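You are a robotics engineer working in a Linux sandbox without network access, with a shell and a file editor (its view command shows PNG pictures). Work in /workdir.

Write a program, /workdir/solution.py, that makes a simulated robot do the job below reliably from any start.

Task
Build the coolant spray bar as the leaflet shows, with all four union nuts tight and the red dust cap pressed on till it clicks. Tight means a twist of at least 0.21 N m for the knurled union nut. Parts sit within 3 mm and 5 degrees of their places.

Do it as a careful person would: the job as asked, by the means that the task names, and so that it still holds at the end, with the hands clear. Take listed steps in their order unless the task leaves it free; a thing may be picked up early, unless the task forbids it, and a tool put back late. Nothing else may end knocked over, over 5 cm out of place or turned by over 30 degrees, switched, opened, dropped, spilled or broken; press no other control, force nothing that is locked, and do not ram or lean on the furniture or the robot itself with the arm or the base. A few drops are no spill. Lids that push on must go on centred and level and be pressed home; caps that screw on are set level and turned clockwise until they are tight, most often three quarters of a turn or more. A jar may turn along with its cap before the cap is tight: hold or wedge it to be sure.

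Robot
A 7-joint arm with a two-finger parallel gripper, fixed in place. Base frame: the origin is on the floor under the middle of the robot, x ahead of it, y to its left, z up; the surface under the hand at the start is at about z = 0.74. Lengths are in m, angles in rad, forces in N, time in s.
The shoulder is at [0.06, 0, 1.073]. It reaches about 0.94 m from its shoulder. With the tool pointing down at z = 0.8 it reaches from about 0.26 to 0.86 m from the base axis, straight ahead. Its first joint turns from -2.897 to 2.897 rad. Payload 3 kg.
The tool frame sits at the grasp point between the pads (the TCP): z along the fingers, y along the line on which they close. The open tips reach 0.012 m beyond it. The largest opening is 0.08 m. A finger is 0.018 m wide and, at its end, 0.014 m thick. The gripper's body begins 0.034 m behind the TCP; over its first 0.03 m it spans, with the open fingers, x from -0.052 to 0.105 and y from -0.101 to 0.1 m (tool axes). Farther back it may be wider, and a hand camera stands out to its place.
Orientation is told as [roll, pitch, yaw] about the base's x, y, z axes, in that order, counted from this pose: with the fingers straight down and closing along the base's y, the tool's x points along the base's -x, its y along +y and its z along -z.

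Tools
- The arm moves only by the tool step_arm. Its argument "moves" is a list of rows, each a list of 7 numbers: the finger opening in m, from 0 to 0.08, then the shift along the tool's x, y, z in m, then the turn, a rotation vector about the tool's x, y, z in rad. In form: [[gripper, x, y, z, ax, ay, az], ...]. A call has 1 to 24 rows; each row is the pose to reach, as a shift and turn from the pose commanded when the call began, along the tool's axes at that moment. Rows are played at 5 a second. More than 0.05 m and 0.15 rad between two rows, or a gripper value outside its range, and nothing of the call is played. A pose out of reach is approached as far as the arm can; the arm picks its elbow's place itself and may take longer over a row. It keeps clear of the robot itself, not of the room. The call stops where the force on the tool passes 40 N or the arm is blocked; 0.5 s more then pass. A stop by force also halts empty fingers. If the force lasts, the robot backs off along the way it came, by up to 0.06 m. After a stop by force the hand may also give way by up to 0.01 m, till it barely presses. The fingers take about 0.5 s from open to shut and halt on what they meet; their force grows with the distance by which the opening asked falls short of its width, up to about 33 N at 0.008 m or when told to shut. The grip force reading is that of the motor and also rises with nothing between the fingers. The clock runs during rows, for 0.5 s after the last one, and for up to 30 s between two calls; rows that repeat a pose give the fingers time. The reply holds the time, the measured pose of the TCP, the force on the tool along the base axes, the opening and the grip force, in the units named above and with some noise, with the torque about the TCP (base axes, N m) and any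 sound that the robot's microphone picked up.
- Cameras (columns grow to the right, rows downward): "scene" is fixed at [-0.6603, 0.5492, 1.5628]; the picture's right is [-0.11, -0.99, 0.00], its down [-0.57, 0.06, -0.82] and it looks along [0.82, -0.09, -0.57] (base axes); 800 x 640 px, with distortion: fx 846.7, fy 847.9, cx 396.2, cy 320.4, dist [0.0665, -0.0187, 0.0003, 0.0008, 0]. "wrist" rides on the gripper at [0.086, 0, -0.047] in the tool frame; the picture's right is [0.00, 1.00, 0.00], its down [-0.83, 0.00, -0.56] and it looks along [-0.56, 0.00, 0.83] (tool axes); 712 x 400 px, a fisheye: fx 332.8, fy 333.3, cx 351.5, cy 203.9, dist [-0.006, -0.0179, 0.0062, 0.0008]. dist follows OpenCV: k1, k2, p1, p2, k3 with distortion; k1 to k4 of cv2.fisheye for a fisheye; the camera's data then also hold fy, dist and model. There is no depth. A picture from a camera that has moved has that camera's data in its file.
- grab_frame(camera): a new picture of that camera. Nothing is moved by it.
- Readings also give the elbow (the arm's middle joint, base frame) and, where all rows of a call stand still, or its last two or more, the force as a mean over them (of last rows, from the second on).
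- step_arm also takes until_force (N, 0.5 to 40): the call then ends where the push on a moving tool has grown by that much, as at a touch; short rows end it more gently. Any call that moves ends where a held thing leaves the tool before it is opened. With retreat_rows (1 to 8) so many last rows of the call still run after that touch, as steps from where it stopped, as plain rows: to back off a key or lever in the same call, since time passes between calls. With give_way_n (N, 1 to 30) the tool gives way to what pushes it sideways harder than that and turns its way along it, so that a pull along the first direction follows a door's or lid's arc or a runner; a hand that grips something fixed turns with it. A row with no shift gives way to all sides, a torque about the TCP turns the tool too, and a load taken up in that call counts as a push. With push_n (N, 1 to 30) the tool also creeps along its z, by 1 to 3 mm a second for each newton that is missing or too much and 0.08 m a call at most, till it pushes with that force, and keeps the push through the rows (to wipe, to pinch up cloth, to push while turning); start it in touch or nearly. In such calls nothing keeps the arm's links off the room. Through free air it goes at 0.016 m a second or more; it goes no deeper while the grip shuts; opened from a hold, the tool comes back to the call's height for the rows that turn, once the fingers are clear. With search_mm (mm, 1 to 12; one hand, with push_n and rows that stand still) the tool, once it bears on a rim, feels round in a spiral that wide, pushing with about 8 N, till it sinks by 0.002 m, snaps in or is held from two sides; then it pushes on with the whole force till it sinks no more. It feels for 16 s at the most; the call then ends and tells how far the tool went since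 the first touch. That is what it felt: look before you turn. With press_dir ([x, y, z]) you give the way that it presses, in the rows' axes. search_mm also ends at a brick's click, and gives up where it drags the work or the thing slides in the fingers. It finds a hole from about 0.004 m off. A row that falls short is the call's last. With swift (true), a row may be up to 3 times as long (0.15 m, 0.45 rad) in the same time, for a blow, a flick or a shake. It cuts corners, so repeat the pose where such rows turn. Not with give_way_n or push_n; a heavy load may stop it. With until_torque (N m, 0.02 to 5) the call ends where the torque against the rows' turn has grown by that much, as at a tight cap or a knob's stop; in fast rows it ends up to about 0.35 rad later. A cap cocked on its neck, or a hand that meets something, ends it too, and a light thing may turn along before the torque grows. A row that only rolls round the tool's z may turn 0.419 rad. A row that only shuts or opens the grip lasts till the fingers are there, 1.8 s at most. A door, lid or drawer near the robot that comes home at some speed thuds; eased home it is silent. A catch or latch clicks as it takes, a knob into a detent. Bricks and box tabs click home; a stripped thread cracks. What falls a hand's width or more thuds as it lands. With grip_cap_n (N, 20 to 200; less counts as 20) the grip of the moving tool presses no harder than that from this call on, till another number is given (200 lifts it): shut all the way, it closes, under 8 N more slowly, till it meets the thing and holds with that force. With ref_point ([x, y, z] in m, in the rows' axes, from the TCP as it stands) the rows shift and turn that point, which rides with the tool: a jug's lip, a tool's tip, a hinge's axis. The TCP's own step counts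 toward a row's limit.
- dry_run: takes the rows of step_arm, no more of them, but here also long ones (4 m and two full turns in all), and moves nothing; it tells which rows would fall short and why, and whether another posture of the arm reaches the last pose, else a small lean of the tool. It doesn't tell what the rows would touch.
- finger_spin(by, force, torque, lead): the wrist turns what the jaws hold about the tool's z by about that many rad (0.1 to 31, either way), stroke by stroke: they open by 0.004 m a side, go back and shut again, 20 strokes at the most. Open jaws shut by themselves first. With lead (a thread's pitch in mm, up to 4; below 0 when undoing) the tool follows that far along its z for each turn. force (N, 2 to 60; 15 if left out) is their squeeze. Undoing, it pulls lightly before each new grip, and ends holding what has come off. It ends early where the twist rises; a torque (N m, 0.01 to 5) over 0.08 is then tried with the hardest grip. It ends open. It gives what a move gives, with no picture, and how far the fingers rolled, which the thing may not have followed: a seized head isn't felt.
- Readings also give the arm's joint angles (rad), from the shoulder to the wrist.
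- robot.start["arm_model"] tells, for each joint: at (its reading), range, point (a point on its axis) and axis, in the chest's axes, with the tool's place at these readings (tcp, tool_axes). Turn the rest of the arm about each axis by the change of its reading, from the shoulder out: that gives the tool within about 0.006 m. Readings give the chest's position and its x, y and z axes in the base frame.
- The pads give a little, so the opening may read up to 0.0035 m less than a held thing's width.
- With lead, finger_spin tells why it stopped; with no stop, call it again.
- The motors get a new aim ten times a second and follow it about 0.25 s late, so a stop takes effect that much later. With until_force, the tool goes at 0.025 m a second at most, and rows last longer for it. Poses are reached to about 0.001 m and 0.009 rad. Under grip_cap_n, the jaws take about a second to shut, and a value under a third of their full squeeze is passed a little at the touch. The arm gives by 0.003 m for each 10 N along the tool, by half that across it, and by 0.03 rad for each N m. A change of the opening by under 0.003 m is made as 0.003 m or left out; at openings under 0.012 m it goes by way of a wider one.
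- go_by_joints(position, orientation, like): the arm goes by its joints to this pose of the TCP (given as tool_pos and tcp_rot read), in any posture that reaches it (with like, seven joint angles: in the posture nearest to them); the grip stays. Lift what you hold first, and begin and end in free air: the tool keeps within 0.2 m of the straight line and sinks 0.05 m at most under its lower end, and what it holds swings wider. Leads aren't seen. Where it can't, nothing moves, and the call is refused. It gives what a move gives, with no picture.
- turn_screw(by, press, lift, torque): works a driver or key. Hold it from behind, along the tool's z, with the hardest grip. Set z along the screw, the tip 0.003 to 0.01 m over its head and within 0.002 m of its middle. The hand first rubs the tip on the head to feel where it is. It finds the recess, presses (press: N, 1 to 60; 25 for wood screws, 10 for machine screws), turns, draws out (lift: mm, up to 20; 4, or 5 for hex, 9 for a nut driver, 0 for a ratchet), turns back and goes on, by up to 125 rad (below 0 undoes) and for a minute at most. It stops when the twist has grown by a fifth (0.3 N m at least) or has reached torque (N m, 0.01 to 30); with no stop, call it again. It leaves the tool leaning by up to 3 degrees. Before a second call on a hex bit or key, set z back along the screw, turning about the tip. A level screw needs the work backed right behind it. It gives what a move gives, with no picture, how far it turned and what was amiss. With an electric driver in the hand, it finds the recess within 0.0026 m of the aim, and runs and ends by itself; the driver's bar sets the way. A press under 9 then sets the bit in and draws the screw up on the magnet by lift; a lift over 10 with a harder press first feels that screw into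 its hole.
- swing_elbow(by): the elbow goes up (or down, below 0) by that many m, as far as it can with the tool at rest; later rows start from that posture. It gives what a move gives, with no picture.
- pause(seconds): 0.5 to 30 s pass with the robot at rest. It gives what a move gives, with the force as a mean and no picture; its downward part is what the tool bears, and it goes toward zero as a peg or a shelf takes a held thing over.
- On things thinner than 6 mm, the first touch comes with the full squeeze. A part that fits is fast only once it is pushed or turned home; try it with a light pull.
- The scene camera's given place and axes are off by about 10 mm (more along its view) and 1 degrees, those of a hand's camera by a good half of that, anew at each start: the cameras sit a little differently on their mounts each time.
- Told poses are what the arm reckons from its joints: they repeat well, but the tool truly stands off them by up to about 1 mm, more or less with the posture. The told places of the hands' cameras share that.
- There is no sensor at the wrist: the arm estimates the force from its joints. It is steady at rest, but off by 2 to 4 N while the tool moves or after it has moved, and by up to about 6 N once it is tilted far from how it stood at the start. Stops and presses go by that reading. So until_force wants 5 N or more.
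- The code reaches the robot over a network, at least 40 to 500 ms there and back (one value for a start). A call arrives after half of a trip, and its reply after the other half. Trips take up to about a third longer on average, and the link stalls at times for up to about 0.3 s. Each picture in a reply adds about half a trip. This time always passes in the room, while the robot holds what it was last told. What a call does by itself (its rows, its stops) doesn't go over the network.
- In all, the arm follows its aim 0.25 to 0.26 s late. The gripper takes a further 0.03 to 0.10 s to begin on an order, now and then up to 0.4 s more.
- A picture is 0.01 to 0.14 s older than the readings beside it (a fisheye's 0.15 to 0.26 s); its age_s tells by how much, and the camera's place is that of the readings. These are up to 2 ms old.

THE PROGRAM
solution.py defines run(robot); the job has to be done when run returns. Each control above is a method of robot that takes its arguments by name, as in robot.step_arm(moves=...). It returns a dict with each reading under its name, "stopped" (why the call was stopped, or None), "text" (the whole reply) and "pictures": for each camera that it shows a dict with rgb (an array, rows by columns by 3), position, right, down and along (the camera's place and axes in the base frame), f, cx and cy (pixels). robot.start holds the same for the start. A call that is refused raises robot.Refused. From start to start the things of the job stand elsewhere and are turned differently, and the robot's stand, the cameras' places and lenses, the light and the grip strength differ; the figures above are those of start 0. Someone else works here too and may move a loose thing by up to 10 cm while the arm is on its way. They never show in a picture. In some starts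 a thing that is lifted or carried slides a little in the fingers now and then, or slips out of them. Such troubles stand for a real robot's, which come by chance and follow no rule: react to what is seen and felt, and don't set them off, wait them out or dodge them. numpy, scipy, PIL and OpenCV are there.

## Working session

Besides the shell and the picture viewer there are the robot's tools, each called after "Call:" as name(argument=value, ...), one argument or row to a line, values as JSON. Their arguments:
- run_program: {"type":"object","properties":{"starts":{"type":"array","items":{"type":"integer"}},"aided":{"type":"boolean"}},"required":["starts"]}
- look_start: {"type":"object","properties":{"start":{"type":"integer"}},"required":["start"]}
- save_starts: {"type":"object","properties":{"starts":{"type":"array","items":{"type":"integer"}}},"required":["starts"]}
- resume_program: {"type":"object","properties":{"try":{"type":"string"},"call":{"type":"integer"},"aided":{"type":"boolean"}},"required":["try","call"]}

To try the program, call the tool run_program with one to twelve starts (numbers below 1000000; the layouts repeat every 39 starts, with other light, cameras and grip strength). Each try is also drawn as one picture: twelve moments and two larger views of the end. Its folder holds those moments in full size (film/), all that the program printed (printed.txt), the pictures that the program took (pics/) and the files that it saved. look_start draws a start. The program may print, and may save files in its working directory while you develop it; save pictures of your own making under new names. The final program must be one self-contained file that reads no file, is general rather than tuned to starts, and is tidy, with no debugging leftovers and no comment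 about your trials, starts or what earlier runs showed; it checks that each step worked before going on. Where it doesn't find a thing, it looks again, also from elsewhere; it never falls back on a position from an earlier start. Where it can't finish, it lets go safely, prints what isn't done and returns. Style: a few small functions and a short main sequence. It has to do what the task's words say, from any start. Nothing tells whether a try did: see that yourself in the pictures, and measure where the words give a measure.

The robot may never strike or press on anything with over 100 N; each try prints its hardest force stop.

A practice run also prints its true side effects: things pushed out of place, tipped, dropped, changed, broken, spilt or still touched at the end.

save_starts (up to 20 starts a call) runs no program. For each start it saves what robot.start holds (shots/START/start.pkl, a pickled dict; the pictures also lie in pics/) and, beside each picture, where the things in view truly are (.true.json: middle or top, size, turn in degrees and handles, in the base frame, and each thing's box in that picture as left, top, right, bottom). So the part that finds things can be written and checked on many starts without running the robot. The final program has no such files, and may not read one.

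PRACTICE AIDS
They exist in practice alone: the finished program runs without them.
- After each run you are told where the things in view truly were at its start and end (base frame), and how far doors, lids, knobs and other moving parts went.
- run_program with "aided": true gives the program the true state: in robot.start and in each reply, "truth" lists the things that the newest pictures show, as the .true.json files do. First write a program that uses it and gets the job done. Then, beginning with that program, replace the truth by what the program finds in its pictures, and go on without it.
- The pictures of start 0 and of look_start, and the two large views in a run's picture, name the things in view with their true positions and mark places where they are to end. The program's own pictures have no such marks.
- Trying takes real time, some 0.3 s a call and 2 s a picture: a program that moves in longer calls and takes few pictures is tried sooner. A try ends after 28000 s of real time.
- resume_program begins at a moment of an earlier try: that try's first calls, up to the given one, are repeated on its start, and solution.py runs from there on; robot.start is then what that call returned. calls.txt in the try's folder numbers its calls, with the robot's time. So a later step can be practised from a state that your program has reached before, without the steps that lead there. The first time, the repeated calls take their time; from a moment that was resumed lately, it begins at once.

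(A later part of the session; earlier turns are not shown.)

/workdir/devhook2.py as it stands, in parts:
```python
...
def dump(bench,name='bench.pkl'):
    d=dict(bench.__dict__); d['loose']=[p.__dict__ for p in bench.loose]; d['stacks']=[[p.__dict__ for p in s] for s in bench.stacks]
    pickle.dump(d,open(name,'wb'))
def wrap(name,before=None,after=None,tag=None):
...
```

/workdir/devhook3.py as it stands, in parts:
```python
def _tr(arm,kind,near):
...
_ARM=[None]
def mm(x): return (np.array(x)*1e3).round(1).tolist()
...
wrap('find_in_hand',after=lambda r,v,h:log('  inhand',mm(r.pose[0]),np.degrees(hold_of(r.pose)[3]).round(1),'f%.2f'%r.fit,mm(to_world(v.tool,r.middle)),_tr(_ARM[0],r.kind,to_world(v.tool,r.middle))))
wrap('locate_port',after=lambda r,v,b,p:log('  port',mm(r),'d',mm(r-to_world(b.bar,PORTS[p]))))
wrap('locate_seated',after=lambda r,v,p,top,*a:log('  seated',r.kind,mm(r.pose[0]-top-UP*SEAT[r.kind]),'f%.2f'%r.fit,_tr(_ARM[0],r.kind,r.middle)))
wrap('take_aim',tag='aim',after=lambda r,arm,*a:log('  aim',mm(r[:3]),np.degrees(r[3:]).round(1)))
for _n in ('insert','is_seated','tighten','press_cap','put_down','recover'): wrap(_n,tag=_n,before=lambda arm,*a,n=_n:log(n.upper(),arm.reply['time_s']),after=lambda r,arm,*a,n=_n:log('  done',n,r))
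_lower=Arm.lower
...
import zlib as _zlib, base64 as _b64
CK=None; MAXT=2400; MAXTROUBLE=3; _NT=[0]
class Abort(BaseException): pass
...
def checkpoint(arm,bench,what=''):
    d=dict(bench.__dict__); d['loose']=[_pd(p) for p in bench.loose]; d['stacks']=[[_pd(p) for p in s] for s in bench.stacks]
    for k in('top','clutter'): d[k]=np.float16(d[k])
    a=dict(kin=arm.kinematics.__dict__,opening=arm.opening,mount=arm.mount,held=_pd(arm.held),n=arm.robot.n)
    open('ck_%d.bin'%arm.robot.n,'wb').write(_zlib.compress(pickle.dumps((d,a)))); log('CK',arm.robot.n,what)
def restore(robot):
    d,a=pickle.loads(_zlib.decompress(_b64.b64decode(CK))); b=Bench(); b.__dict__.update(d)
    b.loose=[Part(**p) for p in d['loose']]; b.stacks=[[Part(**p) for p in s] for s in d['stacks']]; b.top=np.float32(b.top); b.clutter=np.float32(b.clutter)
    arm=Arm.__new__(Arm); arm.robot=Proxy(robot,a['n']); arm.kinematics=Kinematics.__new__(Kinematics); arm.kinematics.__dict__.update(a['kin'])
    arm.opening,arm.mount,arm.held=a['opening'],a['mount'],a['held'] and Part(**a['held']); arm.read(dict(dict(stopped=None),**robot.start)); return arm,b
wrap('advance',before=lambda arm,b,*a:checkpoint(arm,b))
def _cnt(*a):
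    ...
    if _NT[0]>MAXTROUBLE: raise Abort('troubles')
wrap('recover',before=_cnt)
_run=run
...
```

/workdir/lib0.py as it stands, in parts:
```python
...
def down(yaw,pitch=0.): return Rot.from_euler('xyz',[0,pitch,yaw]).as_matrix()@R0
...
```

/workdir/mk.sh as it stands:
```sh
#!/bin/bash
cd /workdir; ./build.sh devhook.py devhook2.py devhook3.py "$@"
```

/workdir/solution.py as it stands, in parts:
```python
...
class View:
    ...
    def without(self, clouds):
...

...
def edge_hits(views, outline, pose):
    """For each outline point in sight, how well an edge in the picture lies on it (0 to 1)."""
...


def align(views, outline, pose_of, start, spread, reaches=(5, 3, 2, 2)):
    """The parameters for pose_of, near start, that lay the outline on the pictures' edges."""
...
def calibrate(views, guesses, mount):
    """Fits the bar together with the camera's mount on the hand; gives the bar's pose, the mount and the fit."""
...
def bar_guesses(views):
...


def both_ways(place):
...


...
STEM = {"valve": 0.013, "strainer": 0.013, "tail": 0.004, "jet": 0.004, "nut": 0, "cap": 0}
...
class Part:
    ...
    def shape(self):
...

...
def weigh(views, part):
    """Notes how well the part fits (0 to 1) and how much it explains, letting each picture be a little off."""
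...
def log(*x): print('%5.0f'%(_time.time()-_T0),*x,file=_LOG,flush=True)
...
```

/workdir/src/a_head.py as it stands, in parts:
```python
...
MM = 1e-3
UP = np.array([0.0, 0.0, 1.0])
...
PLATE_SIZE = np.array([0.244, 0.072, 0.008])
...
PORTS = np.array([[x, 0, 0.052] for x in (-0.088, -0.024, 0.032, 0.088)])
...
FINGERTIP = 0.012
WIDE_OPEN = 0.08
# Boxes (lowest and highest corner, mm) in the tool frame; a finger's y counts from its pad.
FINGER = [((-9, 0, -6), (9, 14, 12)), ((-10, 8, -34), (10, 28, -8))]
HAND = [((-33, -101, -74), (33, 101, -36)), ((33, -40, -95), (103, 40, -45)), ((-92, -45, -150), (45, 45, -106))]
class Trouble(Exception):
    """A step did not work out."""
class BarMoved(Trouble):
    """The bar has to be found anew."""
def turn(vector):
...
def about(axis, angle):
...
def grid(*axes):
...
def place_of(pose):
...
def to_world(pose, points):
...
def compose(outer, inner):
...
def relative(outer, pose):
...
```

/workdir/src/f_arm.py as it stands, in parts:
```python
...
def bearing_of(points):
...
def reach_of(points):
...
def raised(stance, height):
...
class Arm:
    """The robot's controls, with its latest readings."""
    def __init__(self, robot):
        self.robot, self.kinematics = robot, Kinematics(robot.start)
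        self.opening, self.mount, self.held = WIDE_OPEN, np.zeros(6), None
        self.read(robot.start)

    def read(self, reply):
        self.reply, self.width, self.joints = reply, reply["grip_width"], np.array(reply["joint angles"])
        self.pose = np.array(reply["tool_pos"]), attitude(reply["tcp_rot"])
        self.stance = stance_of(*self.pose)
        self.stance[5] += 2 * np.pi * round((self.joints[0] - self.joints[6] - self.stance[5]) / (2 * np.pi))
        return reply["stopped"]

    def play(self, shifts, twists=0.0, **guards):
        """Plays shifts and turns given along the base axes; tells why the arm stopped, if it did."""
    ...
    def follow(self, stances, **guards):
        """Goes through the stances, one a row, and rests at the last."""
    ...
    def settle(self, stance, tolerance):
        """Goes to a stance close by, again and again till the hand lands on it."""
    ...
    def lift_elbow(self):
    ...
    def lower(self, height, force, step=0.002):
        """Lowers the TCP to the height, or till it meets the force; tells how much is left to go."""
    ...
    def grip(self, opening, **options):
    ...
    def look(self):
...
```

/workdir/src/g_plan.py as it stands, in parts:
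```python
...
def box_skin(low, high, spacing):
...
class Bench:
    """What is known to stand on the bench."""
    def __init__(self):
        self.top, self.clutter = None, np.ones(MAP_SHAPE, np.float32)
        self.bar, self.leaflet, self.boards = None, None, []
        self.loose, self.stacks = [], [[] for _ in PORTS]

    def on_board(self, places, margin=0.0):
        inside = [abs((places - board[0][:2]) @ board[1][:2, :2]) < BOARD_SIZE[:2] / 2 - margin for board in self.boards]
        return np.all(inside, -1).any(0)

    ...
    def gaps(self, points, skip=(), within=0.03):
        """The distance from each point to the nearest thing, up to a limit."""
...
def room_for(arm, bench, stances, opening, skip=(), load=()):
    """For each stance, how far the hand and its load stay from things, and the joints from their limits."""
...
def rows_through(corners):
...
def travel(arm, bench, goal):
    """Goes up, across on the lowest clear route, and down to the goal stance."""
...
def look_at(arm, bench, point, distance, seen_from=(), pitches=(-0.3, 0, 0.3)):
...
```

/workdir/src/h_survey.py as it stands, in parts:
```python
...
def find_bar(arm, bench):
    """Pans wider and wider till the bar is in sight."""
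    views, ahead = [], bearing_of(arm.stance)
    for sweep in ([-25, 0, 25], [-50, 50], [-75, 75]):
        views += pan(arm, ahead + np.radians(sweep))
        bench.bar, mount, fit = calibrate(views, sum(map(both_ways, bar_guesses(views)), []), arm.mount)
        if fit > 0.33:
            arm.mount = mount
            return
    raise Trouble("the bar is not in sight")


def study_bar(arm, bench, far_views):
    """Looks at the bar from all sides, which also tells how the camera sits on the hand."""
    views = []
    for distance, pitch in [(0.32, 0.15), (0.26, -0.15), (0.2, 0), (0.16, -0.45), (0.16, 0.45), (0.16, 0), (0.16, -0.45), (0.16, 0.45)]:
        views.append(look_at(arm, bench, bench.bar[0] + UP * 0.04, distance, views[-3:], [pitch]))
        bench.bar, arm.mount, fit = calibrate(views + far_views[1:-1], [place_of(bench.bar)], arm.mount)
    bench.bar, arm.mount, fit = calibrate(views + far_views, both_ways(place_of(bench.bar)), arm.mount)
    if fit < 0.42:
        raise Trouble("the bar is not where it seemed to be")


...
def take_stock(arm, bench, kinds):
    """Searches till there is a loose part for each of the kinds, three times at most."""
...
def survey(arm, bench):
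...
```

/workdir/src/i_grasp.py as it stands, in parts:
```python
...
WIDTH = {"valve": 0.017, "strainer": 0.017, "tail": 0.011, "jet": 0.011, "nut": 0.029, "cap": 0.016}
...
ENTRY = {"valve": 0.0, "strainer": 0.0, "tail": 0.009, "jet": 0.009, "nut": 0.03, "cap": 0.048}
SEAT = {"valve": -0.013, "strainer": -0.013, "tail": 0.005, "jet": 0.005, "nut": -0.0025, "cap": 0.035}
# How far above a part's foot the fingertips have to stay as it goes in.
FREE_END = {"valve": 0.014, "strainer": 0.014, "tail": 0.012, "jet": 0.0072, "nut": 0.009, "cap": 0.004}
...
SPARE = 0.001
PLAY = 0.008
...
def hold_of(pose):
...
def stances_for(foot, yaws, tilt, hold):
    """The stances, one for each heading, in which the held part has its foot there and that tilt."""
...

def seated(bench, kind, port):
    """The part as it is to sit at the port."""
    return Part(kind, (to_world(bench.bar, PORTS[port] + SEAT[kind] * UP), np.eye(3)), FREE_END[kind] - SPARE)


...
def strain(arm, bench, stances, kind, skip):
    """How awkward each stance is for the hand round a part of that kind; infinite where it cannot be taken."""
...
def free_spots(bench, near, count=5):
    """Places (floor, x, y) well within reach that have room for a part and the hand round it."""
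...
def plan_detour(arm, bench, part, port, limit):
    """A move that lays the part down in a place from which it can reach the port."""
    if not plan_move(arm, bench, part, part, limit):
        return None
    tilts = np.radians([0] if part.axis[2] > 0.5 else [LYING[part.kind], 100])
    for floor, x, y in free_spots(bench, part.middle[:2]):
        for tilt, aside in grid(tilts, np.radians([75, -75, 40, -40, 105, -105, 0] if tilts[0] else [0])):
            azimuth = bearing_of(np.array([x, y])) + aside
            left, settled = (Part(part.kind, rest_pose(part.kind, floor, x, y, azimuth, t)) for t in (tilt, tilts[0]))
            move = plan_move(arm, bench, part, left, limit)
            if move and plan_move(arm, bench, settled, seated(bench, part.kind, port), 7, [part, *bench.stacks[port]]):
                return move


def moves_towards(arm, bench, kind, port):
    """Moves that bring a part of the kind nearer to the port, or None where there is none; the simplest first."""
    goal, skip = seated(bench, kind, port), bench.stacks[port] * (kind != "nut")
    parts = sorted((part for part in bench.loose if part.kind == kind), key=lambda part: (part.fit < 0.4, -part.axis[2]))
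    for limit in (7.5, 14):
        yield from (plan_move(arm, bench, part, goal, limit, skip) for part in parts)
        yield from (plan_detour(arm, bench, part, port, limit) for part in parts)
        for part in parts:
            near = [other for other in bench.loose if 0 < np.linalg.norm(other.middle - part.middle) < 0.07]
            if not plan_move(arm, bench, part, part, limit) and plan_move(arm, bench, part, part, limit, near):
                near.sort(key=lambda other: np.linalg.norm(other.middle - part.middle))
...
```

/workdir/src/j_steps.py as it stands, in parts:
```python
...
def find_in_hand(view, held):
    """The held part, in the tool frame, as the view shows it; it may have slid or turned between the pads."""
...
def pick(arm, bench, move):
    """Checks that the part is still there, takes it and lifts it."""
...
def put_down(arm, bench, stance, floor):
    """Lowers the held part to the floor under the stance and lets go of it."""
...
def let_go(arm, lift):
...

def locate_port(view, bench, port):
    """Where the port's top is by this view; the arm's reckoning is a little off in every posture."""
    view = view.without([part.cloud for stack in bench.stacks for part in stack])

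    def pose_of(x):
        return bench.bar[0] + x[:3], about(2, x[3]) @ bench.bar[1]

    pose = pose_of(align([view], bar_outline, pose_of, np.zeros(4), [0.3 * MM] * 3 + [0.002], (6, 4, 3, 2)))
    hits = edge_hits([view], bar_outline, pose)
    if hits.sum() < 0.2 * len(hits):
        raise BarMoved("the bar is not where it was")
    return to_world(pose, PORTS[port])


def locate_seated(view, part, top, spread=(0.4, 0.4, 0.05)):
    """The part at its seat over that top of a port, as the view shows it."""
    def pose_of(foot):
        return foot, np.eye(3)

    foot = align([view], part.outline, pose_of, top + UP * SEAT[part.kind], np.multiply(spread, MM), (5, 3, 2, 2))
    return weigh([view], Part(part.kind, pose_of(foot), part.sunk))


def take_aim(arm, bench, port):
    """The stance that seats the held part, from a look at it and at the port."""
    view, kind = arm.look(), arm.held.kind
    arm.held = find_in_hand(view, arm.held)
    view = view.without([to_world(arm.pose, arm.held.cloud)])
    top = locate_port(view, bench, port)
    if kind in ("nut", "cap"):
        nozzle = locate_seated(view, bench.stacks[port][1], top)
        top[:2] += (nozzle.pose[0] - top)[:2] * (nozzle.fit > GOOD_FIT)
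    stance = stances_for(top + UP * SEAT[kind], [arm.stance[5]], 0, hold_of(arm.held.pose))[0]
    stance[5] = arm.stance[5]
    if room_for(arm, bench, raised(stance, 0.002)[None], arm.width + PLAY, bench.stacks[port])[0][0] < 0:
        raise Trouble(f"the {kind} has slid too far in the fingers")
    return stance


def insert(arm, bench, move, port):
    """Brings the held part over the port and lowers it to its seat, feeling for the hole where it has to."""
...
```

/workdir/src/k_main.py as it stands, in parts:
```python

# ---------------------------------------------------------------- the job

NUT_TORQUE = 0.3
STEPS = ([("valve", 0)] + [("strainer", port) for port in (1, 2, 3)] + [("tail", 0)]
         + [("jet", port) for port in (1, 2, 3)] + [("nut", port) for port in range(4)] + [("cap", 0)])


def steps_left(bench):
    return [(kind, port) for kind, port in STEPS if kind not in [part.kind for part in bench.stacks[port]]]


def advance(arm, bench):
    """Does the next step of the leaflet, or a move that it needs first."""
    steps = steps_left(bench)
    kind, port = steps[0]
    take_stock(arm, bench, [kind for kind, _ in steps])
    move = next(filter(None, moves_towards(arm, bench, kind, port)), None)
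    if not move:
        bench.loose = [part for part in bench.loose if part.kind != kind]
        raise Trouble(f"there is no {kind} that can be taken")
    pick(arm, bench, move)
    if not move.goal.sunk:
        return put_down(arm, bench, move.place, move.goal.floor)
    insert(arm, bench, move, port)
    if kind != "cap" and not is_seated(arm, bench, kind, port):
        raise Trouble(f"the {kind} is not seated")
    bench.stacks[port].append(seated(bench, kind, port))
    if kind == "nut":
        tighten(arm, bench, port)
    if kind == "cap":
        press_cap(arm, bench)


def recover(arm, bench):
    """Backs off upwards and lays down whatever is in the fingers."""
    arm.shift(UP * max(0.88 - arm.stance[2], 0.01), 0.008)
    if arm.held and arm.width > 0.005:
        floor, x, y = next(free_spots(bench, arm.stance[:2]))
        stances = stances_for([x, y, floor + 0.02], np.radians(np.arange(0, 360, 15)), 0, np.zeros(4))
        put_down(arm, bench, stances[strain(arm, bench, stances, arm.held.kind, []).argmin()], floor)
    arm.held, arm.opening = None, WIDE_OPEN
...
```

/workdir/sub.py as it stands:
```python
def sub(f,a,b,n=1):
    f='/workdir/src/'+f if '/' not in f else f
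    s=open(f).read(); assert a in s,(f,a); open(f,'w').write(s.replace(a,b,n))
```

```bash
cd /workdir && python3 - <<'EOF'
from sub import sub
s=open('src/j_steps.py').read()
a=s.index('def locate_port'); 
s=s[:a]+'''def locate_port(view, bench, port):
    """How far this view puts the port from its noted place; the arm's reckoning is a little off in every posture."""
    view = view.without([part.cloud for stack in bench.stacks for part in stack])

    def pose_of(x):
        return bench.bar[0] + x[:3], about(2, x[3]) @ bench.bar[1]

    pose = pose_of(align([view], bar_outline, pose_of, np.zeros(4), [0.3 * MM] * 3 + [0.002], (6, 4, 3, 2)))
    hits = edge_hits([view], bar_outline, pose)
    if hits.sum() < 0.2 * len(hits):
        raise BarMoved("the bar is not where it was")
    return to_world(pose, PORTS[port]) - to_world(bench.bar, PORTS[port])


def locate_seated(view, part, shift, spread):
    """How far the view puts the seated part from its noted place, or None if it does not show it there."""
    def pose_of(x):
        return part.pose[0] + x, part.pose[1]

    found = align([view], part.outline, pose_of, shift, np.multiply(spread, MM), (5, 3, 2, 2))
    fit = weigh([view], Part(part.kind, pose_of(found), STEM[part.kind])).fit
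    return found if fit > 0.33 and np.linalg.norm(found - shift) < 0.002 else None


def is_seated(arm, bench, part, port):
    """Whether the part sits at the port: by a look from where the hand is, or else from other sides."""
    views = []
    for _ in range(3):
        near = np.linalg.norm(arm.pose[0] - part.middle) < 0.08 and not views
        views.append(arm.look() if near else look_at(arm, bench, part.middle, 0.14, views))
        if locate_seated(views[-1], part, locate_port(views[-1], bench, port), (0.4, 0.4, 1)) is not None:
            return True
    return False


def take_aim(arm, bench, port):
    """The stance that seats the held part, from a look at it and at the port."""
    view, kind = arm.look(), arm.held.kind
    held = find_in_hand(view, arm.held)
    view = view.without([to_world(arm.pose, held.cloud)])
    shift = locate_port(view, bench, port)
    if kind in ("nut", "cap"):
        nozzle = bench.stacks[port][1]
        found = locate_seated(view, nozzle, shift, (0.4, 0.4, 0.05))
        if found is None and not nozzle.fit:
            raise Trouble(f"the {nozzle.kind} does not seem to stand upright")
        shift = shift if found is None else found
    stance = stances_for(seated(bench, kind, port).pose[0] + shift, [arm.stance[5]], 0, hold_of(held.pose))[0]
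    stance[5] = arm.stance[5]
    if room_for(arm, bench, raised(stance, 0.002)[None], arm.width + PLAY, bench.stacks[port])[0][0] < 0:
        raise Trouble(f"the {kind} has slid too far in the fingers")
    return stance


def insert(arm, bench, move, port):
    """Brings the held part over the port and lowers it to its seat, feeling for the hole where it has to."""
    kind = move.goal.kind
    depth = ENTRY["cap" if (kind, port) == ("nut", 0) else kind] - SEAT[kind]
    travel(arm, bench, raised(move.place, depth + 0.014))
    arm.lift_elbow()
    for _ in range(3):
        seat = take_aim(arm, bench, port)
        hover, before = raised(seat, depth + 0.007), arm.stance
        arm.settle(hover, 0.00035)
        if np.linalg.norm((hover - before) * [1, 1, 0, 0.03, 0.03, 0]) < 0.002:
            break
    height = seat[2] + (0.006 if kind == "cap" else 0.0005)
    left = arm.lower(height, 6)
    if left > 0.0018:
        arm.play(np.zeros((3, 3)), push_n=6, search_mm=3.5, press_dir=(-UP @ arm.pose[1]).tolist())
        left = arm.lower(height, 6)
    if left > 0.0018:
        raise Trouble(f"the {kind} does not go in")
    let_go(arm, 0.035)


def hover_upright(arm, bench, port, stance):
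    """Goes over the stance at the port and corrects it by a look."""
    travel(arm, bench, raised(stance, 0.035))
    arm.lift_elbow()
    stance[:2] += locate_port(arm.look(), bench, port)[:2]
    arm.settle(raised(stance, 0.035), 0.0005)


def spin_range(arm, bench, port):
    """The stance at the nut from which the hand has most room to turn clockwise, and how far it may turn."""
    step, top = np.radians(5), to_world(bench.bar, PORTS[port])
    stances = stances_for(top + UP * 0.0165, np.arange(72) * step, 0, np.zeros(4))
    stances = stances[np.argsort(-stances[:, 5])]
    costs = strain(arm, bench, stances, "nut", bench.stacks[port])
    costs += np.cos(stances[:, 5] - place_of(bench.bar)[2] + np.pi / 2) ** 2
    for count in (22, 16, 10):
        sums = np.lib.stride_tricks.sliding_window_view(costs, count + 1).sum(1)
        if np.isfinite(sums.min()):
            return stances[sums.argmin()], count * step
    raise Trouble("there is no room to turn the nut")


def stroke(arm, start, sweep, opening):
    """Turns clockwise with that opening, opens and goes back; gives the mean twist that the wrist read."""
    arm.grip(opening)
    twists, shares = [], np.linspace(0, 0.5, 8)[1:, None]
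    for _ in range(2):
        if arm.play(-UP * shares * sweep * 0.0003, -UP * shares * sweep):
            raise Trouble("the hand was stopped while turning the nut")
        twists.append(arm.reply["wrist_torque"][2])
    arm.grip(WIDTH["nut"] + PLAY)
    arm.follow(rows_through([arm.stance, start])[1:])
    return np.mean(twists)


def tighten(arm, bench, kind, port):
    """Turns the nut down, stroke by stroke with the hardest grip, till the twist stays high."""
    arm.opening = WIDTH["nut"] + PLAY
    start, sweep = spin_range(arm, bench, port)
    hover_upright(arm, bench, port, start)
    idle = np.mean([stroke(arm, raised(start, 0.035), sweep, arm.opening) for _ in range(3)])
    arm.settle(raised(start, 0.035), 0.0005)
    if arm.lower(start[2], 8, 0.003) > 0.002:
        raise Trouble("the fingers cannot get round the nut")
    twists = [0.0] * 4
    while np.mean(twists[-4:]) < NUT_TORQUE and len(twists) < 12 + 34 / sweep:
        twists.append(stroke(arm, start, sweep, 0.0) - idle)
    let_go(arm, 0.04)
    nut = seated(bench, kind, port, THREAD)
    if np.mean(twists[-4:]) < 0.7 * NUT_TORQUE or not is_seated(arm, bench, nut, port):
        raise Trouble("the nut does not get tight")
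    bench.stacks[port][2] = nut


def press(arm, bench, kind, port):
    """Presses on the cap with the closed fingertips, harder and harder, and listens for the click."""
    arm.opening, cap = 0.0, bench.stacks[port][-1]
    stances = stances_for(cap.pose[0] + UP * (cap.shape.height + FINGERTIP), np.radians(np.arange(0, 360, 15)), 0, np.zeros(4))
    stance = stances[strain(arm, bench, stances, kind, bench.stacks[port]).argmin()]
    hover_upright(arm, bench, port, stance)
    arm.lower(stance[2] + 0.003, 6)
    for _ in range(20):
        if arm.shift(-0.0015 * UP, 0.0003) or arm.reply["contact_force"][2] > (12 if arm.clicked else 28):
            break
    arm.shift(UP * 0.06, 0.008)
    arm.grip(WIDE_OPEN)
    if not (arm.clicked and is_seated(arm, bench, cap, port)):
        raise Trouble("the cap does not click")


def berth_for(bench, home):
    """The pose near home, with a free way to it, that brings the bar's ports well within reach; the least move."""
    rim, options = box_skin(-PLATE_SIZE * [500, 500, -1000], PLATE_SIZE * [500, 500, 1000], 8), []
    for length, aside, spin in grid([0.015, 0.025, 0.035, 0.044], np.radians([0, -20, 20, -40, 40]), np.radians([0, -12, 12, -24, 24])):
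        pose = home[0] - about(2, bearing_of(home[0]) + aside)[:, 0] * length, about(2, spin) @ home[1]
        way = np.array([to_world((bench.bar[0] + share * (pose[0] - bench.bar[0]), about(2, share * spin) @ home[1]), rim)
                        for share in (0.33, 0.67, 1)])
        crowding = 0.008 - bench.gaps(way, ["bar"], 0.008).min()
        beyond = max(reach_of(to_world(pose, PORTS)).max() - 0.775, 0)
        options.append((10 * beyond + 30 * crowding + length + 0.1 * abs(spin), pose))
    return min(options, key=lambda option: option[0])[1]


def drag_bar(arm, bench, berth):
    """Takes the bar by its middle and slides it to the berth."""
    arm.opening = 0.06
    stances = stances_for(bench.bar[0] + UP * 0.032, place_of(bench.bar)[2] + np.array([0, np.pi]), 0, np.zeros(4))
    gap, joint_room = room_for(arm, bench, stances, arm.opening)
    if gap.max() < 0.002:
        raise Trouble("there is no room to take hold of the bar")
    stance = stances[np.argmax(joint_room * (gap >= 0.002))]
    travel(arm, bench, raised(stance, 0.06))
    arm.settle(raised(stance, 0.06), 0.001)
    if arm.lower(stance[2], 9, 0.004) < 0.003:
        arm.grip(0.0)
        shares = np.linspace(0, 1, 17)[1:, None]
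        twist = Rotation.from_matrix(berth[1] @ bench.bar[1].T).as_rotvec()
        arm.play(shares * (berth[0] - bench.bar[0]) * [1, 1, 0] + 0.003 * UP, shares * twist)
        arm.lower(stance[2] - 0.001, 6)
        bench.move_bar(berth)
    let_go(arm, 0.07)
'''
open('src/j_steps.py','w').write(s)
sub('i_grasp.py','"nut": -0.0025, "cap": 0.035}','"nut": -0.0025, "cap": 0.034}\nTHREAD = 0.0055')
sub('i_grasp.py','''def seated(bench, kind, port):
    """The part as it is to sit at the port."""
    return Part(kind, (to_world(bench.bar, PORTS[port] + SEAT[kind] * UP), np.eye(3)), FREE_END[kind] - SPARE)
''','''def seated(bench, kind, port, lower=0.0):
    """The part as it is to sit at the port."""
    return Part(kind, (to_world(bench.bar, PORTS[port] + (SEAT[kind] - lower) * UP), np.eye(3)), STEM[kind])


def destination(bench, kind, port):
    """The seated part, with a floor under which the fingertips must not reach."""
    return Part(kind, seated(bench, kind, port).pose, FREE_END[kind] - SPARE)
''')
sub('i_grasp.py','settled, seated(bench','settled, destination(bench')
sub('i_grasp.py','goal, skip = seated(bench','goal, skip = destination(bench')
sub('j_steps.py','Part(part.kind, pose_of(found), STEM[part.kind])','Part(part.kind, pose_of(found), part.sunk)')
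sub('g_plan.py','''    def on_board(''','''    def move_bar(self, pose):
        for part in (part for stack in self.stacks for part in stack):
            part.pose = compose(pose, relative(self.bar, part.pose))
        self.bar = pose

    def on_board(''')
sub('h_survey.py','''        bench.bar, mount, fit = calibrate(views, sum(map(both_ways, bar_guesses(views)), []), arm.mount)
        if fit > 0.33:
''','''        bar, mount, fit = calibrate(views, sum(map(both_ways, bar_guesses(views)), []), arm.mount)
        if fit > 0.33:
            bench.move_bar(bar)
''')
sub('h_survey.py','''        bench.bar, arm.mount, fit = calibrate(views + far_views[1:-1], [place_of(bench.bar)], arm.mount)
    bench.bar, arm.mount, fit = calibrate(views + far_views, both_ways(place_of(bench.bar)), arm.mount)
''','''        bar, arm.mount, fit = calibrate(views + far_views[1:-1], [place_of(bench.bar)], arm.mount)
        bench.move_bar(bar)
    bar, arm.mount, fit = calibrate(views + far_views, both_ways(place_of(bench.bar)), arm.mount)
    bench.move_bar(bar)
''')
sub('f_arm.py','''self.opening, self.mount, self.held = WIDE_OPEN, np.zeros(6), None''','''self.opening, self.mount, self.held, self.clicked = WIDE_OPEN, np.zeros(6), None, False''')
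sub('f_arm.py','''        return reply["stopped"]''','''        self.clicked |= any(sound in str(reply.get("heard")) for sound in ("click", "snap"))
        return reply["stopped"]''')
open('src/k_main.py','w').write('''
# ---------------------------------------------------------------- the job

def place(arm, bench, kind, port):
    """Seats a part of the kind at the port, after any moves that this needs first."""
    arm.clicked = False
    for _ in range(4):
        wanted = sum(step[:2] == (place, kind) for step in steps_left(bench))
        take_stock(arm, bench, [kind] * wanted)
        move = next(filter(None, moves_towards(arm, bench, kind, port)), None)
        if not move:
            bench.loose = [part for part in bench.loose if part.kind != kind]
            break
        pick(arm, bench, move)
        if not move.goal.sunk:
            put_down(arm, bench, move.place, move.goal.floor)
            continue
        insert(arm, bench, move, port)
        bench.stacks[port].append(seated(bench, kind, port))
        if not is_seated(arm, bench, bench.stacks[port][-1], port):
            raise Trouble(f"the {kind} is not seated")
        return
    raise Trouble(f"there is no {kind} that can be taken")


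def prepare(arm, bench, *_):
    """Finds everything, and draws the bar nearer if a port is out of reach."""
    survey(arm, bench)
    take_stock(arm, bench, [kind for action, kind, _ in steps_left(bench) if action is place])
    bench.home = bench.home or bench.bar
    for _ in range(2):
        if reach_of(to_world(bench.bar, PORTS)).max() > 0.792 and not any(bench.stacks):
            drag_bar(arm, bench, berth_for(bench, bench.home))
            survey(arm, bench)


STEPS = ([(prepare, "body", 0), (place, "valve", 0)] + [(place, "strainer", port) for port in (1, 2, 3)]
         + [(place, "tail", 0)] + [(place, "jet", port) for port in (1, 2, 3)]
         + [(action, "nut", port) for action in (place, tighten) for port in range(4)]
         + [(place, "cap", 0), (press, "cap", 0)])


def steps_left(bench):
    return [step for step in STEPS if step not in bench.done]


def back_off(arm, bench):
    """Lifts the hand and lays down whatever is in the fingers."""
    if not arm.held and arm.opening < arm.width - 0.003:
        arm.grip(min(arm.width + PLAY, WIDE_OPEN))
    arm.shift(UP * max(0.88 - arm.stance[2], 0.01), 0.008)
    if arm.held and arm.width > 0.005:
        floor, x, y = next(free_spots(bench, arm.stance[:2]))
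        stances = stances_for([x, y, floor + 0.02], np.radians(np.arange(0, 360, 15)), 0, np.zeros(4))
        put_down(arm, bench, stances[strain(arm, bench, stances, arm.held.kind, []).argmin()], floor)
    arm.held, arm.opening = None, WIDE_OPEN


def review(arm, bench, port):
    """Notes which of the port's parts are really in place, from the top down."""
    stack = bench.stacks[port]
    while stack and not is_seated(arm, bench, stack[-1], port):
        kind = stack.pop().kind
        bench.done -= {step for step in STEPS if step[1:] == (kind, port)}
    for part in stack:
        part.fit = 1.0
        bench.done.add((place, part.kind, port))


def work(arm, bench):
    """Does the steps in their order; a step that goes wrong is tried again, a few times."""
    failures, upset = Counter(), None
    while steps_left(bench) and max(failures.values(), default=0) < 6:
        action, kind, port = step = steps_left(bench)[0]
        try:
            if upset is not None:
                back_off(arm, bench)
                if action is not prepare:
                    review(arm, bench, upset)
                upset = None
            else:
                action(arm, bench, kind, port)
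                bench.done.add(step)
        except (Trouble, arm.robot.Refused) as trouble:
            print(f"port {port + 1}: {trouble}")
            failures[step] += 1
            upset = port
            if isinstance(trouble, BarMoved):
                bench.done.discard(STEPS[0])


def run(robot):
    arm, bench = Arm(robot), Bench()
    work(arm, bench)
    with suppress(Trouble, robot.Refused):
        back_off(arm, bench)
    arm.opening = WIDE_OPEN
    arm.shift(UP * 0.08)
    for action, kind, port in steps_left(bench):
        print(f"not done: {action.__name__} the {kind} (port {port + 1})")
''')
sub('g_plan.py','''        self.loose, self.stacks = [], [[] for _ in PORTS]''','''        self.loose, self.stacks = [], [[] for _ in PORTS]
        self.home, self.done = None, set()''')
sub('a_head.py','WIDE_OPEN = 0.08\n','WIDE_OPEN = 0.08\nNUT_TORQUE = 0.21\n')
s=open('devhook3.py').read()
s=s.replace("log('  port',mm(r),'d',mm(r-to_world(b.bar,PORTS[p])))","log('  port',mm(r))")
s=s.replace("""wrap('locate_seated',after=lambda r,v,p,top,*a:log('  seated',r.kind,mm(r.pose[0]-top-UP*SEAT[r.kind]),'f%.2f'%r.fit,_tr(_ARM[0],r.kind,r.middle)))""",
"""_LW=[None]; wrap('weigh',after=lambda r,*a:_LW.__setitem__(0,r))
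wrap('locate_seated',after=lambda r,v,p,sh,*a:log('  seated',p.kind,'NO' if r is None else '',mm(_LW[0].pose[0]-p.pose[0]-sh),'f%.2f'%_LW[0].fit,_tr(_ARM[0],p.kind,p.middle)))
_TW=[]; wrap('stroke',after=lambda r,*a:_TW.append(round(float(r),2)))
wrap('spin_range',after=lambda r,*a:log('  spin',r[0].round(3),round(r[1],2)))
wrap('let_go',before=lambda *a:(_TW and log('  twists',_TW),_TW.clear()))
wrap('berth_for',after=lambda r,b,h:log('berth',place_of(h),place_of(r),reach_of(to_world(r,PORTS))))""")
s=s.replace("('insert','is_seated','tighten','press_cap','put_down','recover')","('insert','is_seated','tighten','press','put_down','back_off','review','drag_bar')")
s=s.replace("wrap('advance',before=lambda arm,b,*a:checkpoint(arm,b))","""for _n in('place','tighten','press'): wrap(_n,before=lambda arm,b,k,p,n=_n:checkpoint(arm,b,(n,k,p)))
wrap('drag_bar',before=lambda arm,b,*a:checkpoint(arm,b,'drag'))
_names=[a.__name__ for a,_,_ in STEPS]
for _n in set(_names): globals()[_n].__name__=_n
STEPS=[(globals()[n],k,p) for n,(_,k,p) in zip(_names,STEPS)]""")
s=s.replace("wrap('recover',before=_cnt)","wrap('review',before=_cnt)")
s=s.replace("    for k in('top','clutter')","    d['done']=[STEPS.index(x) for x in bench.done]\n    for k in('top','clutter')")
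s=s.replace("b.top=np.float32(b.top);","b.done={STEPS[i] for i in d['done']}; b.top=np.float32(b.top);")
s=s.replace("arm.read(dict(","arm.clicked=False; arm.read(dict(").replace("MAXT=2400","MAXT=2600")
open('devhook3.py','w').write(s)
s=open('devhook2.py').read()
s=s.replace("    pickle.dump(d,","    d['done']=[]\n    pickle.dump(d,")
open('devhook2.py','w').write(s)
EOF
./mk.sh && python3 -c "
import os; os.chdir('tmp'); exec(open('../solution.py').read()); print(STEPS[:2])"
```

```text
1641 solution.py
[(<function prepare at 0x7faf74d89120>, 'body', 0), (<function wrap.<locals>.g at 0x7faf74d8c540>, 'valve', 0)]
```

```bash
cd /workdir && python3 - <<'EOF'
from sub import sub
sub('j_steps.py','''        nozzle = bench.stacks[port][1]
        found = locate_seated(view, nozzle, shift, (0.4, 0.4, 0.05))
        if found is None and not nozzle.fit:
            raise Trouble(f"the {nozzle.kind} does not seem to stand upright")
        shift =''','''        found = locate_seated(view, bench.stacks[port][1], shift, (0.4, 0.4, 0.05))
        shift =''')
sub('k_main.py','''    arm.clicked = False
''','''    arm.clicked = False
    if kind == "nut" and not is_seated(arm, bench, bench.stacks[port][-1], port):
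        raise Trouble(f"the {bench.stacks[port][-1].kind} does not stand upright")
''')
sub('k_main.py','''    while stack and not is_seated(arm, bench, stack[-1], port):
        kind = stack.pop().kind
        bench.done -= {step for step in STEPS if step[1:] == (kind, port)}
    for part in stack:
        part.fit = 1.0
        bench.done.add((place, part.kind, port))
''','''    captive = 3 * ((place, "nut", port) in bench.done)
    while len(stack) > captive and not is_seated(arm, bench, stack[-1], port):
        bench.done.discard((place, stack.pop().kind, port))
    bench.done |= {(place, part.kind, port) for part in stack}
''')
EOF
./mk.sh
```

```text
1638 solution.py
```

Call:
run_program(
  starts=[13,27,5,2,9,15],
  aided=true,
)

```text
start 13: the program ran to its end; ended at 1259 s after 729 calls; force stops 0; side effects: none; picture: runs/023_start13/film.png
truly, at the start (base frame, m): spray bar body middle [0.561, 0.578, 0.766], turned 31.0 degrees; white check valve middle [0.208, 0.69, 0.748], turned -67.0 degrees; steel hose tail middle [0.236, 0.655, 0.761], turned 93.0 degrees; blue strainer middle [0.378, 0.537, 0.751], turned -103.0 degrees; brass spray jet middle [0.458, 0.587, 0.747], turned -116.0 degrees; blue strainer middle [0.265, 0.746, 0.756], turned 88.0 degrees; brass spray jet middle [0.449, 0.675, 0.767], turned -84.0 degrees; blue strainer middle [0.346, 0.564, 0.751], turned -84.0 degrees; brass spray jet middle [0.275, 0.622, 0.747], turned -176.0 degrees; knurled union nut middle [0.688, 0.399, 0.769], turned -22.0 degrees; knurled union nut middle [0.747, 0.342, 0.769], turned 122.0 degrees; knurled union nut middle [0.813, 0.462, 0.769], turned -31.0 degrees; knurled union nut middle [0.803, 0.295, 0.769],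 turned 23.0 degrees; red dust cap middle [0.853, 0.284, 0.767], turned 152.0 degrees
truly, at the end (base frame, m): spray bar body middle [0.546, 0.536, 0.766], turned 7.0 degrees; white check valve middle [0.459, 0.525, 0.79], turned 161.0 degrees; steel hose tail middle [0.459, 0.525, 0.819], turned 79.0 degrees; blue strainer middle [0.522, 0.533, 0.79], turned -104.0 degrees; brass spray jet middle [0.575, 0.713, 0.748], turned 16.0 degrees; blue strainer middle [0.633, 0.547, 0.79], turned 93.0 degrees; brass spray jet middle [0.522, 0.533, 0.81], turned -100.0 degrees; blue strainer middle [0.578, 0.54, 0.79], turned -10.0 degrees; brass spray jet middle [0.578, 0.54, 0.81], turned -63.0 degrees; knurled union nut middle [0.688, 0.399, 0.769], turned -22.0 degrees; knurled union nut middle [0.747, 0.342, 0.769], turned 122.0 degrees; knurled union nut middle [0.813, 0.462, 0.769], turned -31.0 degrees; knurled union nut middle [0.803, 0.295, 0.769], turned 23.0 degrees; spray bar leaflet middle [0.781, 0.707, 0.873], turned -45.0 degrees; black parts board middle [0.361, 0.715, 0.749], turned -45.0 degrees
port 2: the fingers missed the jet
port 4: the jet is not seated
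port 4: there is no jet that can be taken
port 4: there is no jet that can be taken
ABORT troubles

start 27: the program ran to its end; ended at 1951 s after 1060 calls; force stops 0; side effects: none; picture: runs/023_start27/film.png
truly, at the start (base frame, m): spray bar body middle [0.479, 0.362, 0.766], turned -169.0 degrees; white check valve middle [0.347, 0.419, 0.751], turned -58.0 degrees; steel hose tail middle [0.218, 0.486, 0.761], turned -177.0 degrees; blue strainer middle [0.417, 0.5, 0.751], turned -155.0 degrees; brass spray jet middle [0.24, 0.427, 0.752], turned -75.0 degrees; blue strainer middle [0.194, 0.605, 0.756], turned 88.0 degrees; brass spray jet middle [0.378, 0.534, 0.767], turned -84.0 degrees; blue strainer middle [0.28, 0.52, 0.756], turned -10.0 degrees; brass spray jet middle [0.298, 0.375, 0.752], turned 43.0 degrees; knurled union nut middle [0.597, 0.108, 0.769], turned 23.0 degrees; knurled union nut middle [0.717, 0.148, 0.769], turned 152.0 degrees; knurled union nut middle [0.719, 0.323, 0.751], turned -95.0 degrees; knurled union nut middle [0.689, 0.012, 0.769], turned 16.0 degrees; red dust cap middle [0.787, 0.076, 0.767], turned 165.0 degrees; black parts board middle [0.687, 0.117, 0.749], turned -42.0 degrees
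truly, at the end (base frame, m): spray bar body middle [0.477, 0.362, 0.766], turned -171.0 degrees; steel hose tail middle [0.564, 0.377, 0.819], turned 129.0 degrees; brass spray jet middle [0.39, 0.348, 0.81], turned -113.0 degrees; brass spray jet middle [0.446, 0.357, 0.81], turned -98.0 degrees; brass spray jet middle [0.501, 0.366, 0.81], turned 6.0 degrees; knurled union nut middle [0.564, 0.377, 0.795], turned -7.0 degrees; knurled union nut middle [0.501, 0.366, 0.795], turned 130.0 degrees; knurled union nut middle [0.446, 0.357, 0.795], turned -116.0 degrees; knurled union nut middle [0.391, 0.348, 0.795], turned -9.0 degrees; red dust cap middle [0.564, 0.377, 0.834], turned 164.0 degrees; spray bar leaflet middle [0.782, 0.543, 0.873], turned -58.0 degrees; black parts board middle [0.687, 0.117, 0.749], turned -42.0 degrees; black parts board middle [0.29, 0.573, 0.749], turned -45.0 degrees
port 1: the nut does not get tight

start 5: the program ran to its end; ended at 1058 s after 605 calls; force stops 0; side effects: none; picture: runs/023_start5/film.png
truly, at the start (base frame, m): spray bar body middle [0.582, 0.456, 0.766], turned -177.0 degrees; white check valve middle [0.422, 0.488, 0.748], turned -6.0 degrees; steel hose tail middle [0.494, 0.547, 0.747], turned -134.0 degrees; blue strainer middle [0.34, 0.47, 0.751], turned 142.0 degrees; brass spray jet middle [0.334, 0.488, 0.747], turned 136.0 degrees; blue strainer middle [0.265, 0.675, 0.756], turned 88.0 degrees; brass spray jet middle [0.449, 0.605, 0.767], turned -84.0 degrees; blue strainer middle [0.216, 0.626, 0.751], turned 74.0 degrees; brass spray jet middle [0.267, 0.543, 0.752], turned 92.0 degrees; knurled union nut middle [0.624, 0.287, 0.769], turned -121.0 degrees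; knurled union nut middle [0.841, 0.117, 0.751], turned 13.0 degrees; knurled union nut middle [0.698, 0.319, 0.769], turned 41.0 degrees; knurled union nut middle [0.84, 0.229, 0.769], turned 145.0 degrees; red dust cap middle [0.895, 0.195, 0.748], turned 53.0 degrees
truly, at the end (base frame, m): spray bar body middle [0.581, 0.455, 0.766], turned -178.0 degrees; white check valve middle [0.669, 0.459, 0.79], turned 109.0 degrees; steel hose tail middle [0.669, 0.459, 0.819], turned -62.0 degrees; blue strainer middle [0.493, 0.451, 0.79], turned 107.0 degrees; brass spray jet middle [0.549, 0.453, 0.81], turned -13.0 degrees; blue strainer middle [0.549, 0.453, 0.79], turned 88.0 degrees; brass spray jet middle [0.605, 0.456, 0.81], turned -83.0 degrees; blue strainer middle [0.605, 0.456, 0.79], turned 103.0 degrees; brass spray jet middle [0.56, 0.363, 0.747], turned 175.0 degrees; knurled union nut middle [0.624, 0.287, 0.769], turned -121.0 degrees; knurled union nut middle [0.698, 0.319, 0.769], turned 41.0 degrees; black parts board middle [0.756, 0.255, 0.749], turned -38.0 degrees; black parts board middle [0.361, 0.644, 0.749], turned -45.0 degrees; spray bar leaflet middle [0.762, 0.692, 0.873], turned -57.0 degrees
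port 1: the valve does not go in
port 1: the tail is not where it was
port 2: the jet is not seated
port 4: the fingers missed the jet
ABORT troubles

start 2: the program ran to its end; ended at 1054 s after 683 calls; force stops 0; side effects: none; picture: runs/023_start2/film.png
truly, at the start (base frame, m): spray bar body middle [0.573, 0.424, 0.766], turned -138.0 degrees; white check valve middle [0.48, 0.558, 0.751], turned -133.0 degrees; steel hose tail middle [0.19, 0.657, 0.761], turned 44.0 degrees; blue strainer middle [0.392, 0.548, 0.756], turned -110.0 degrees; brass spray jet middle [0.407, 0.647, 0.767], turned 59.0 degrees; blue strainer middle [0.237, 0.576, 0.751], turned -72.0 degrees; brass spray jet middle [0.404, 0.47, 0.752], turned 136.0 degrees; blue strainer middle [0.284, 0.511, 0.751], turned -148.0 degrees; brass spray jet middle [0.322, 0.732, 0.767], turned -91.0 degrees; knurled union nut middle [0.599, 0.179, 0.769], turned 61.0 degrees; knurled union nut middle [0.841, 0.093, 0.755], turned 37.0 degrees; knurled union nut middle [0.699, 0.335, 0.769], turned -151.0 degrees; knurled union nut middle [0.701, 0.105, 0.769], turned -39.0 degrees; red dust cap middle [0.787, 0.145, 0.767], turned -31.0 degrees; black parts board middle [0.711, 0.193, 0.749], turned -52.0 degrees
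truly, at the end (base frame, m): spray bar body middle [0.573, 0.424, 0.766], turned -138.0 degrees; steel hose tail middle [0.638, 0.484, 0.819], turned 119.0 degrees; brass spray jet middle [0.549, 0.403, 0.81], turned 76.0 degrees; brass spray jet middle [0.508, 0.365, 0.81], turned 139.0 degrees; blue strainer middle [0.508, 0.365, 0.79], turned -120.0 degrees; brass spray jet middle [0.591, 0.44, 0.81], turned -88.0 degrees; knurled union nut middle [0.638, 0.483, 0.801], turned 58.0 degrees; knurled union nut middle [0.549, 0.403, 0.801], turned -179.0 degrees; knurled union nut middle [0.628, 0.314, 0.755], turned -88.0 degrees; knurled union nut middle [0.591, 0.44, 0.801], turned -69.0 degrees; red dust cap middle [0.787, 0.145, 0.767], turned -31.0 degrees; black parts board middle [0.711, 0.193, 0.749], turned -52.0 degrees; spray bar leaflet middle [0.773, 0.673, 0.873], turned -54.0 degrees; black parts board middle [0.361, 0.644, 0.749], turned -45.0 degrees
port 3: the arm was stopped: stopped in row 11: the held thing left the tool; the commanded pose is now the measured one
port 1: the arm was stopped: stopped in row 9: the held thing left the tool; the commanded pose is now the measured one
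port 4: there is no nut that can be taken
port 4: there is no nut that can be taken
ABORT troubles

start 9: the program ran to its end; ended at 2157 s after 1096 calls; force stops 0; side effects: none; picture: runs/023_start9/film.png
truly, at the start (base frame, m): spray bar body middle [0.603, 0.504, 0.766], turned 39.0 degrees; white check valve middle [0.385, 0.626, 0.756], turned -107.0 degrees; steel hose tail middle [0.39, 0.502, 0.761], turned 41.0 degrees; blue strainer middle [0.338, 0.56, 0.748], turned -23.0 degrees; brass spray jet middle [0.442, 0.682, 0.767], turned 59.0 degrees; blue strainer middle [0.295, 0.594, 0.751], turned -34.0 degrees; brass spray jet middle [0.484, 0.64, 0.767], turned -84.0 degrees; blue strainer middle [0.373, 0.529, 0.748], turned 8.0 degrees; brass spray jet middle [0.357, 0.767, 0.767], turned -91.0 degrees; knurled union nut middle [0.654, 0.234, 0.769], turned 33.0 degrees; knurled union nut middle [0.767, 0.288, 0.769], turned -76.0 degrees; knurled union nut middle [0.706, 0.392, 0.769], turned -93.0 degrees; knurled union nut middle [0.686, 0.161, 0.751], turned -68.0 degrees; red dust cap middle [0.727, 0.249, 0.767], turned 65.0 degrees
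truly, at the end (base frame, m): spray bar body middle [0.573, 0.474, 0.766], turned 16.0 degrees; steel hose tail middle [0.488, 0.451, 0.819], turned 23.0 degrees; brass spray jet middle [0.604, 0.482, 0.81], turned 56.0 degrees; brass spray jet middle [0.658, 0.498, 0.81], turned -82.0 degrees; brass spray jet middle [0.55, 0.468, 0.81], turned 177.0 degrees; knurled union nut middle [0.488, 0.451, 0.795], turned 10.0 degrees; knurled union nut middle [0.604, 0.483, 0.795], turned -97.0 degrees; knurled union nut middle [0.55, 0.468, 0.795], turned -114.0 degrees; knurled union nut middle [0.658, 0.498, 0.795], turned -15.0 degrees; red dust cap middle [0.488, 0.451, 0.834], turned 74.0 degrees; black parts board middle [0.396, 0.679, 0.749], turned -45.0 degrees; black parts board middle [0.749, 0.26, 0.749], turned -32.0 degrees; spray bar leaflet middle [0.769, 0.736, 0.873], turned -50.0 degrees
port 2: the jet is not in the fingers as it should be
port 2: the fingers missed the jet
port 1: the cap is not where it was

start 15: the program ran to its end; ended at 889 s after 590 calls; force stops 0; side effects: none; picture: runs/023_start15/film.png
truly, at the start (base frame, m): spray bar body middle [0.47, 0.378, 0.766], turned -80.0 degrees; white check valve middle [0.279, 0.52, 0.756], turned -107.0 degrees; steel hose tail middle [0.293, 0.619, 0.776], turned 130.0 degrees; blue strainer middle [0.117, 0.555, 0.751], turned -68.0 degrees; brass spray jet middle [0.246, 0.448, 0.752], turned 74.0 degrees; blue strainer middle [0.187, 0.486, 0.751], turned -81.0 degrees; brass spray jet middle [0.378, 0.534, 0.767], turned -84.0 degrees; blue strainer middle [0.155, 0.519, 0.751], turned -146.0 degrees; brass spray jet middle [0.251, 0.661, 0.767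], turned -91.0 degrees; knurled union nut middle [0.608, 0.193, 0.769], turned 45.0 degrees; knurled union nut middle [0.571, 0.109, 0.751], turned -136.0 degrees; knurled union nut middle [0.618, 0.267, 0.769], turned -127.0 degrees; knurled union nut middle [0.732, 0.092, 0.769], turned -77.0 degrees; red dust cap middle [0.647, 0.046, 0.749], turned 91.0 degrees; black parts board middle [0.29, 0.573, 0.749], turned -45.0 degrees
truly, at the end (base frame, m): spray bar body middle [0.469, 0.377, 0.766], turned -80.0 degrees; white check valve middle [0.455, 0.464, 0.79], turned -119.0 degrees; steel hose tail middle [0.455, 0.464, 0.819], turned 134.0 degrees; blue strainer middle [0.484, 0.29, 0.79], turned -69.0 degrees; brass spray jet middle [0.466, 0.4, 0.81], turned 41.0 degrees; blue strainer middle [0.465, 0.401, 0.79], turned -96.0 degrees; brass spray jet middle [0.541, 0.45, 0.752], turned 9.0 degrees; blue strainer middle [0.475, 0.346, 0.79], turned -146.0 degrees; brass spray jet middle [0.475, 0.345, 0.81], turned -78.0 degrees; knurled union nut middle [0.643, 0.157, 0.769], turned 44.0 degrees; knurled union nut middle [0.571, 0.109, 0.751], turned -136.0 degrees; knurled union nut middle [0.618, 0.267, 0.769], turned -127.0 degrees; knurled union nut middle [0.732, 0.092, 0.769], turned -77.0 degrees; red dust cap middle [0.647, 0.046, 0.749], turned 91.0 degrees; spray bar leaflet middle [0.675, 0.583, 0.873], turned -45.0 degrees; black parts board middle [0.29, 0.573, 0.749], turned -45.0 degrees
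port 2: the jet is not seated
port 4: there is no jet that can be taken
port 4: there is no jet that can be taken
port 4: there is no jet that can be taken
ABORT troubles
```

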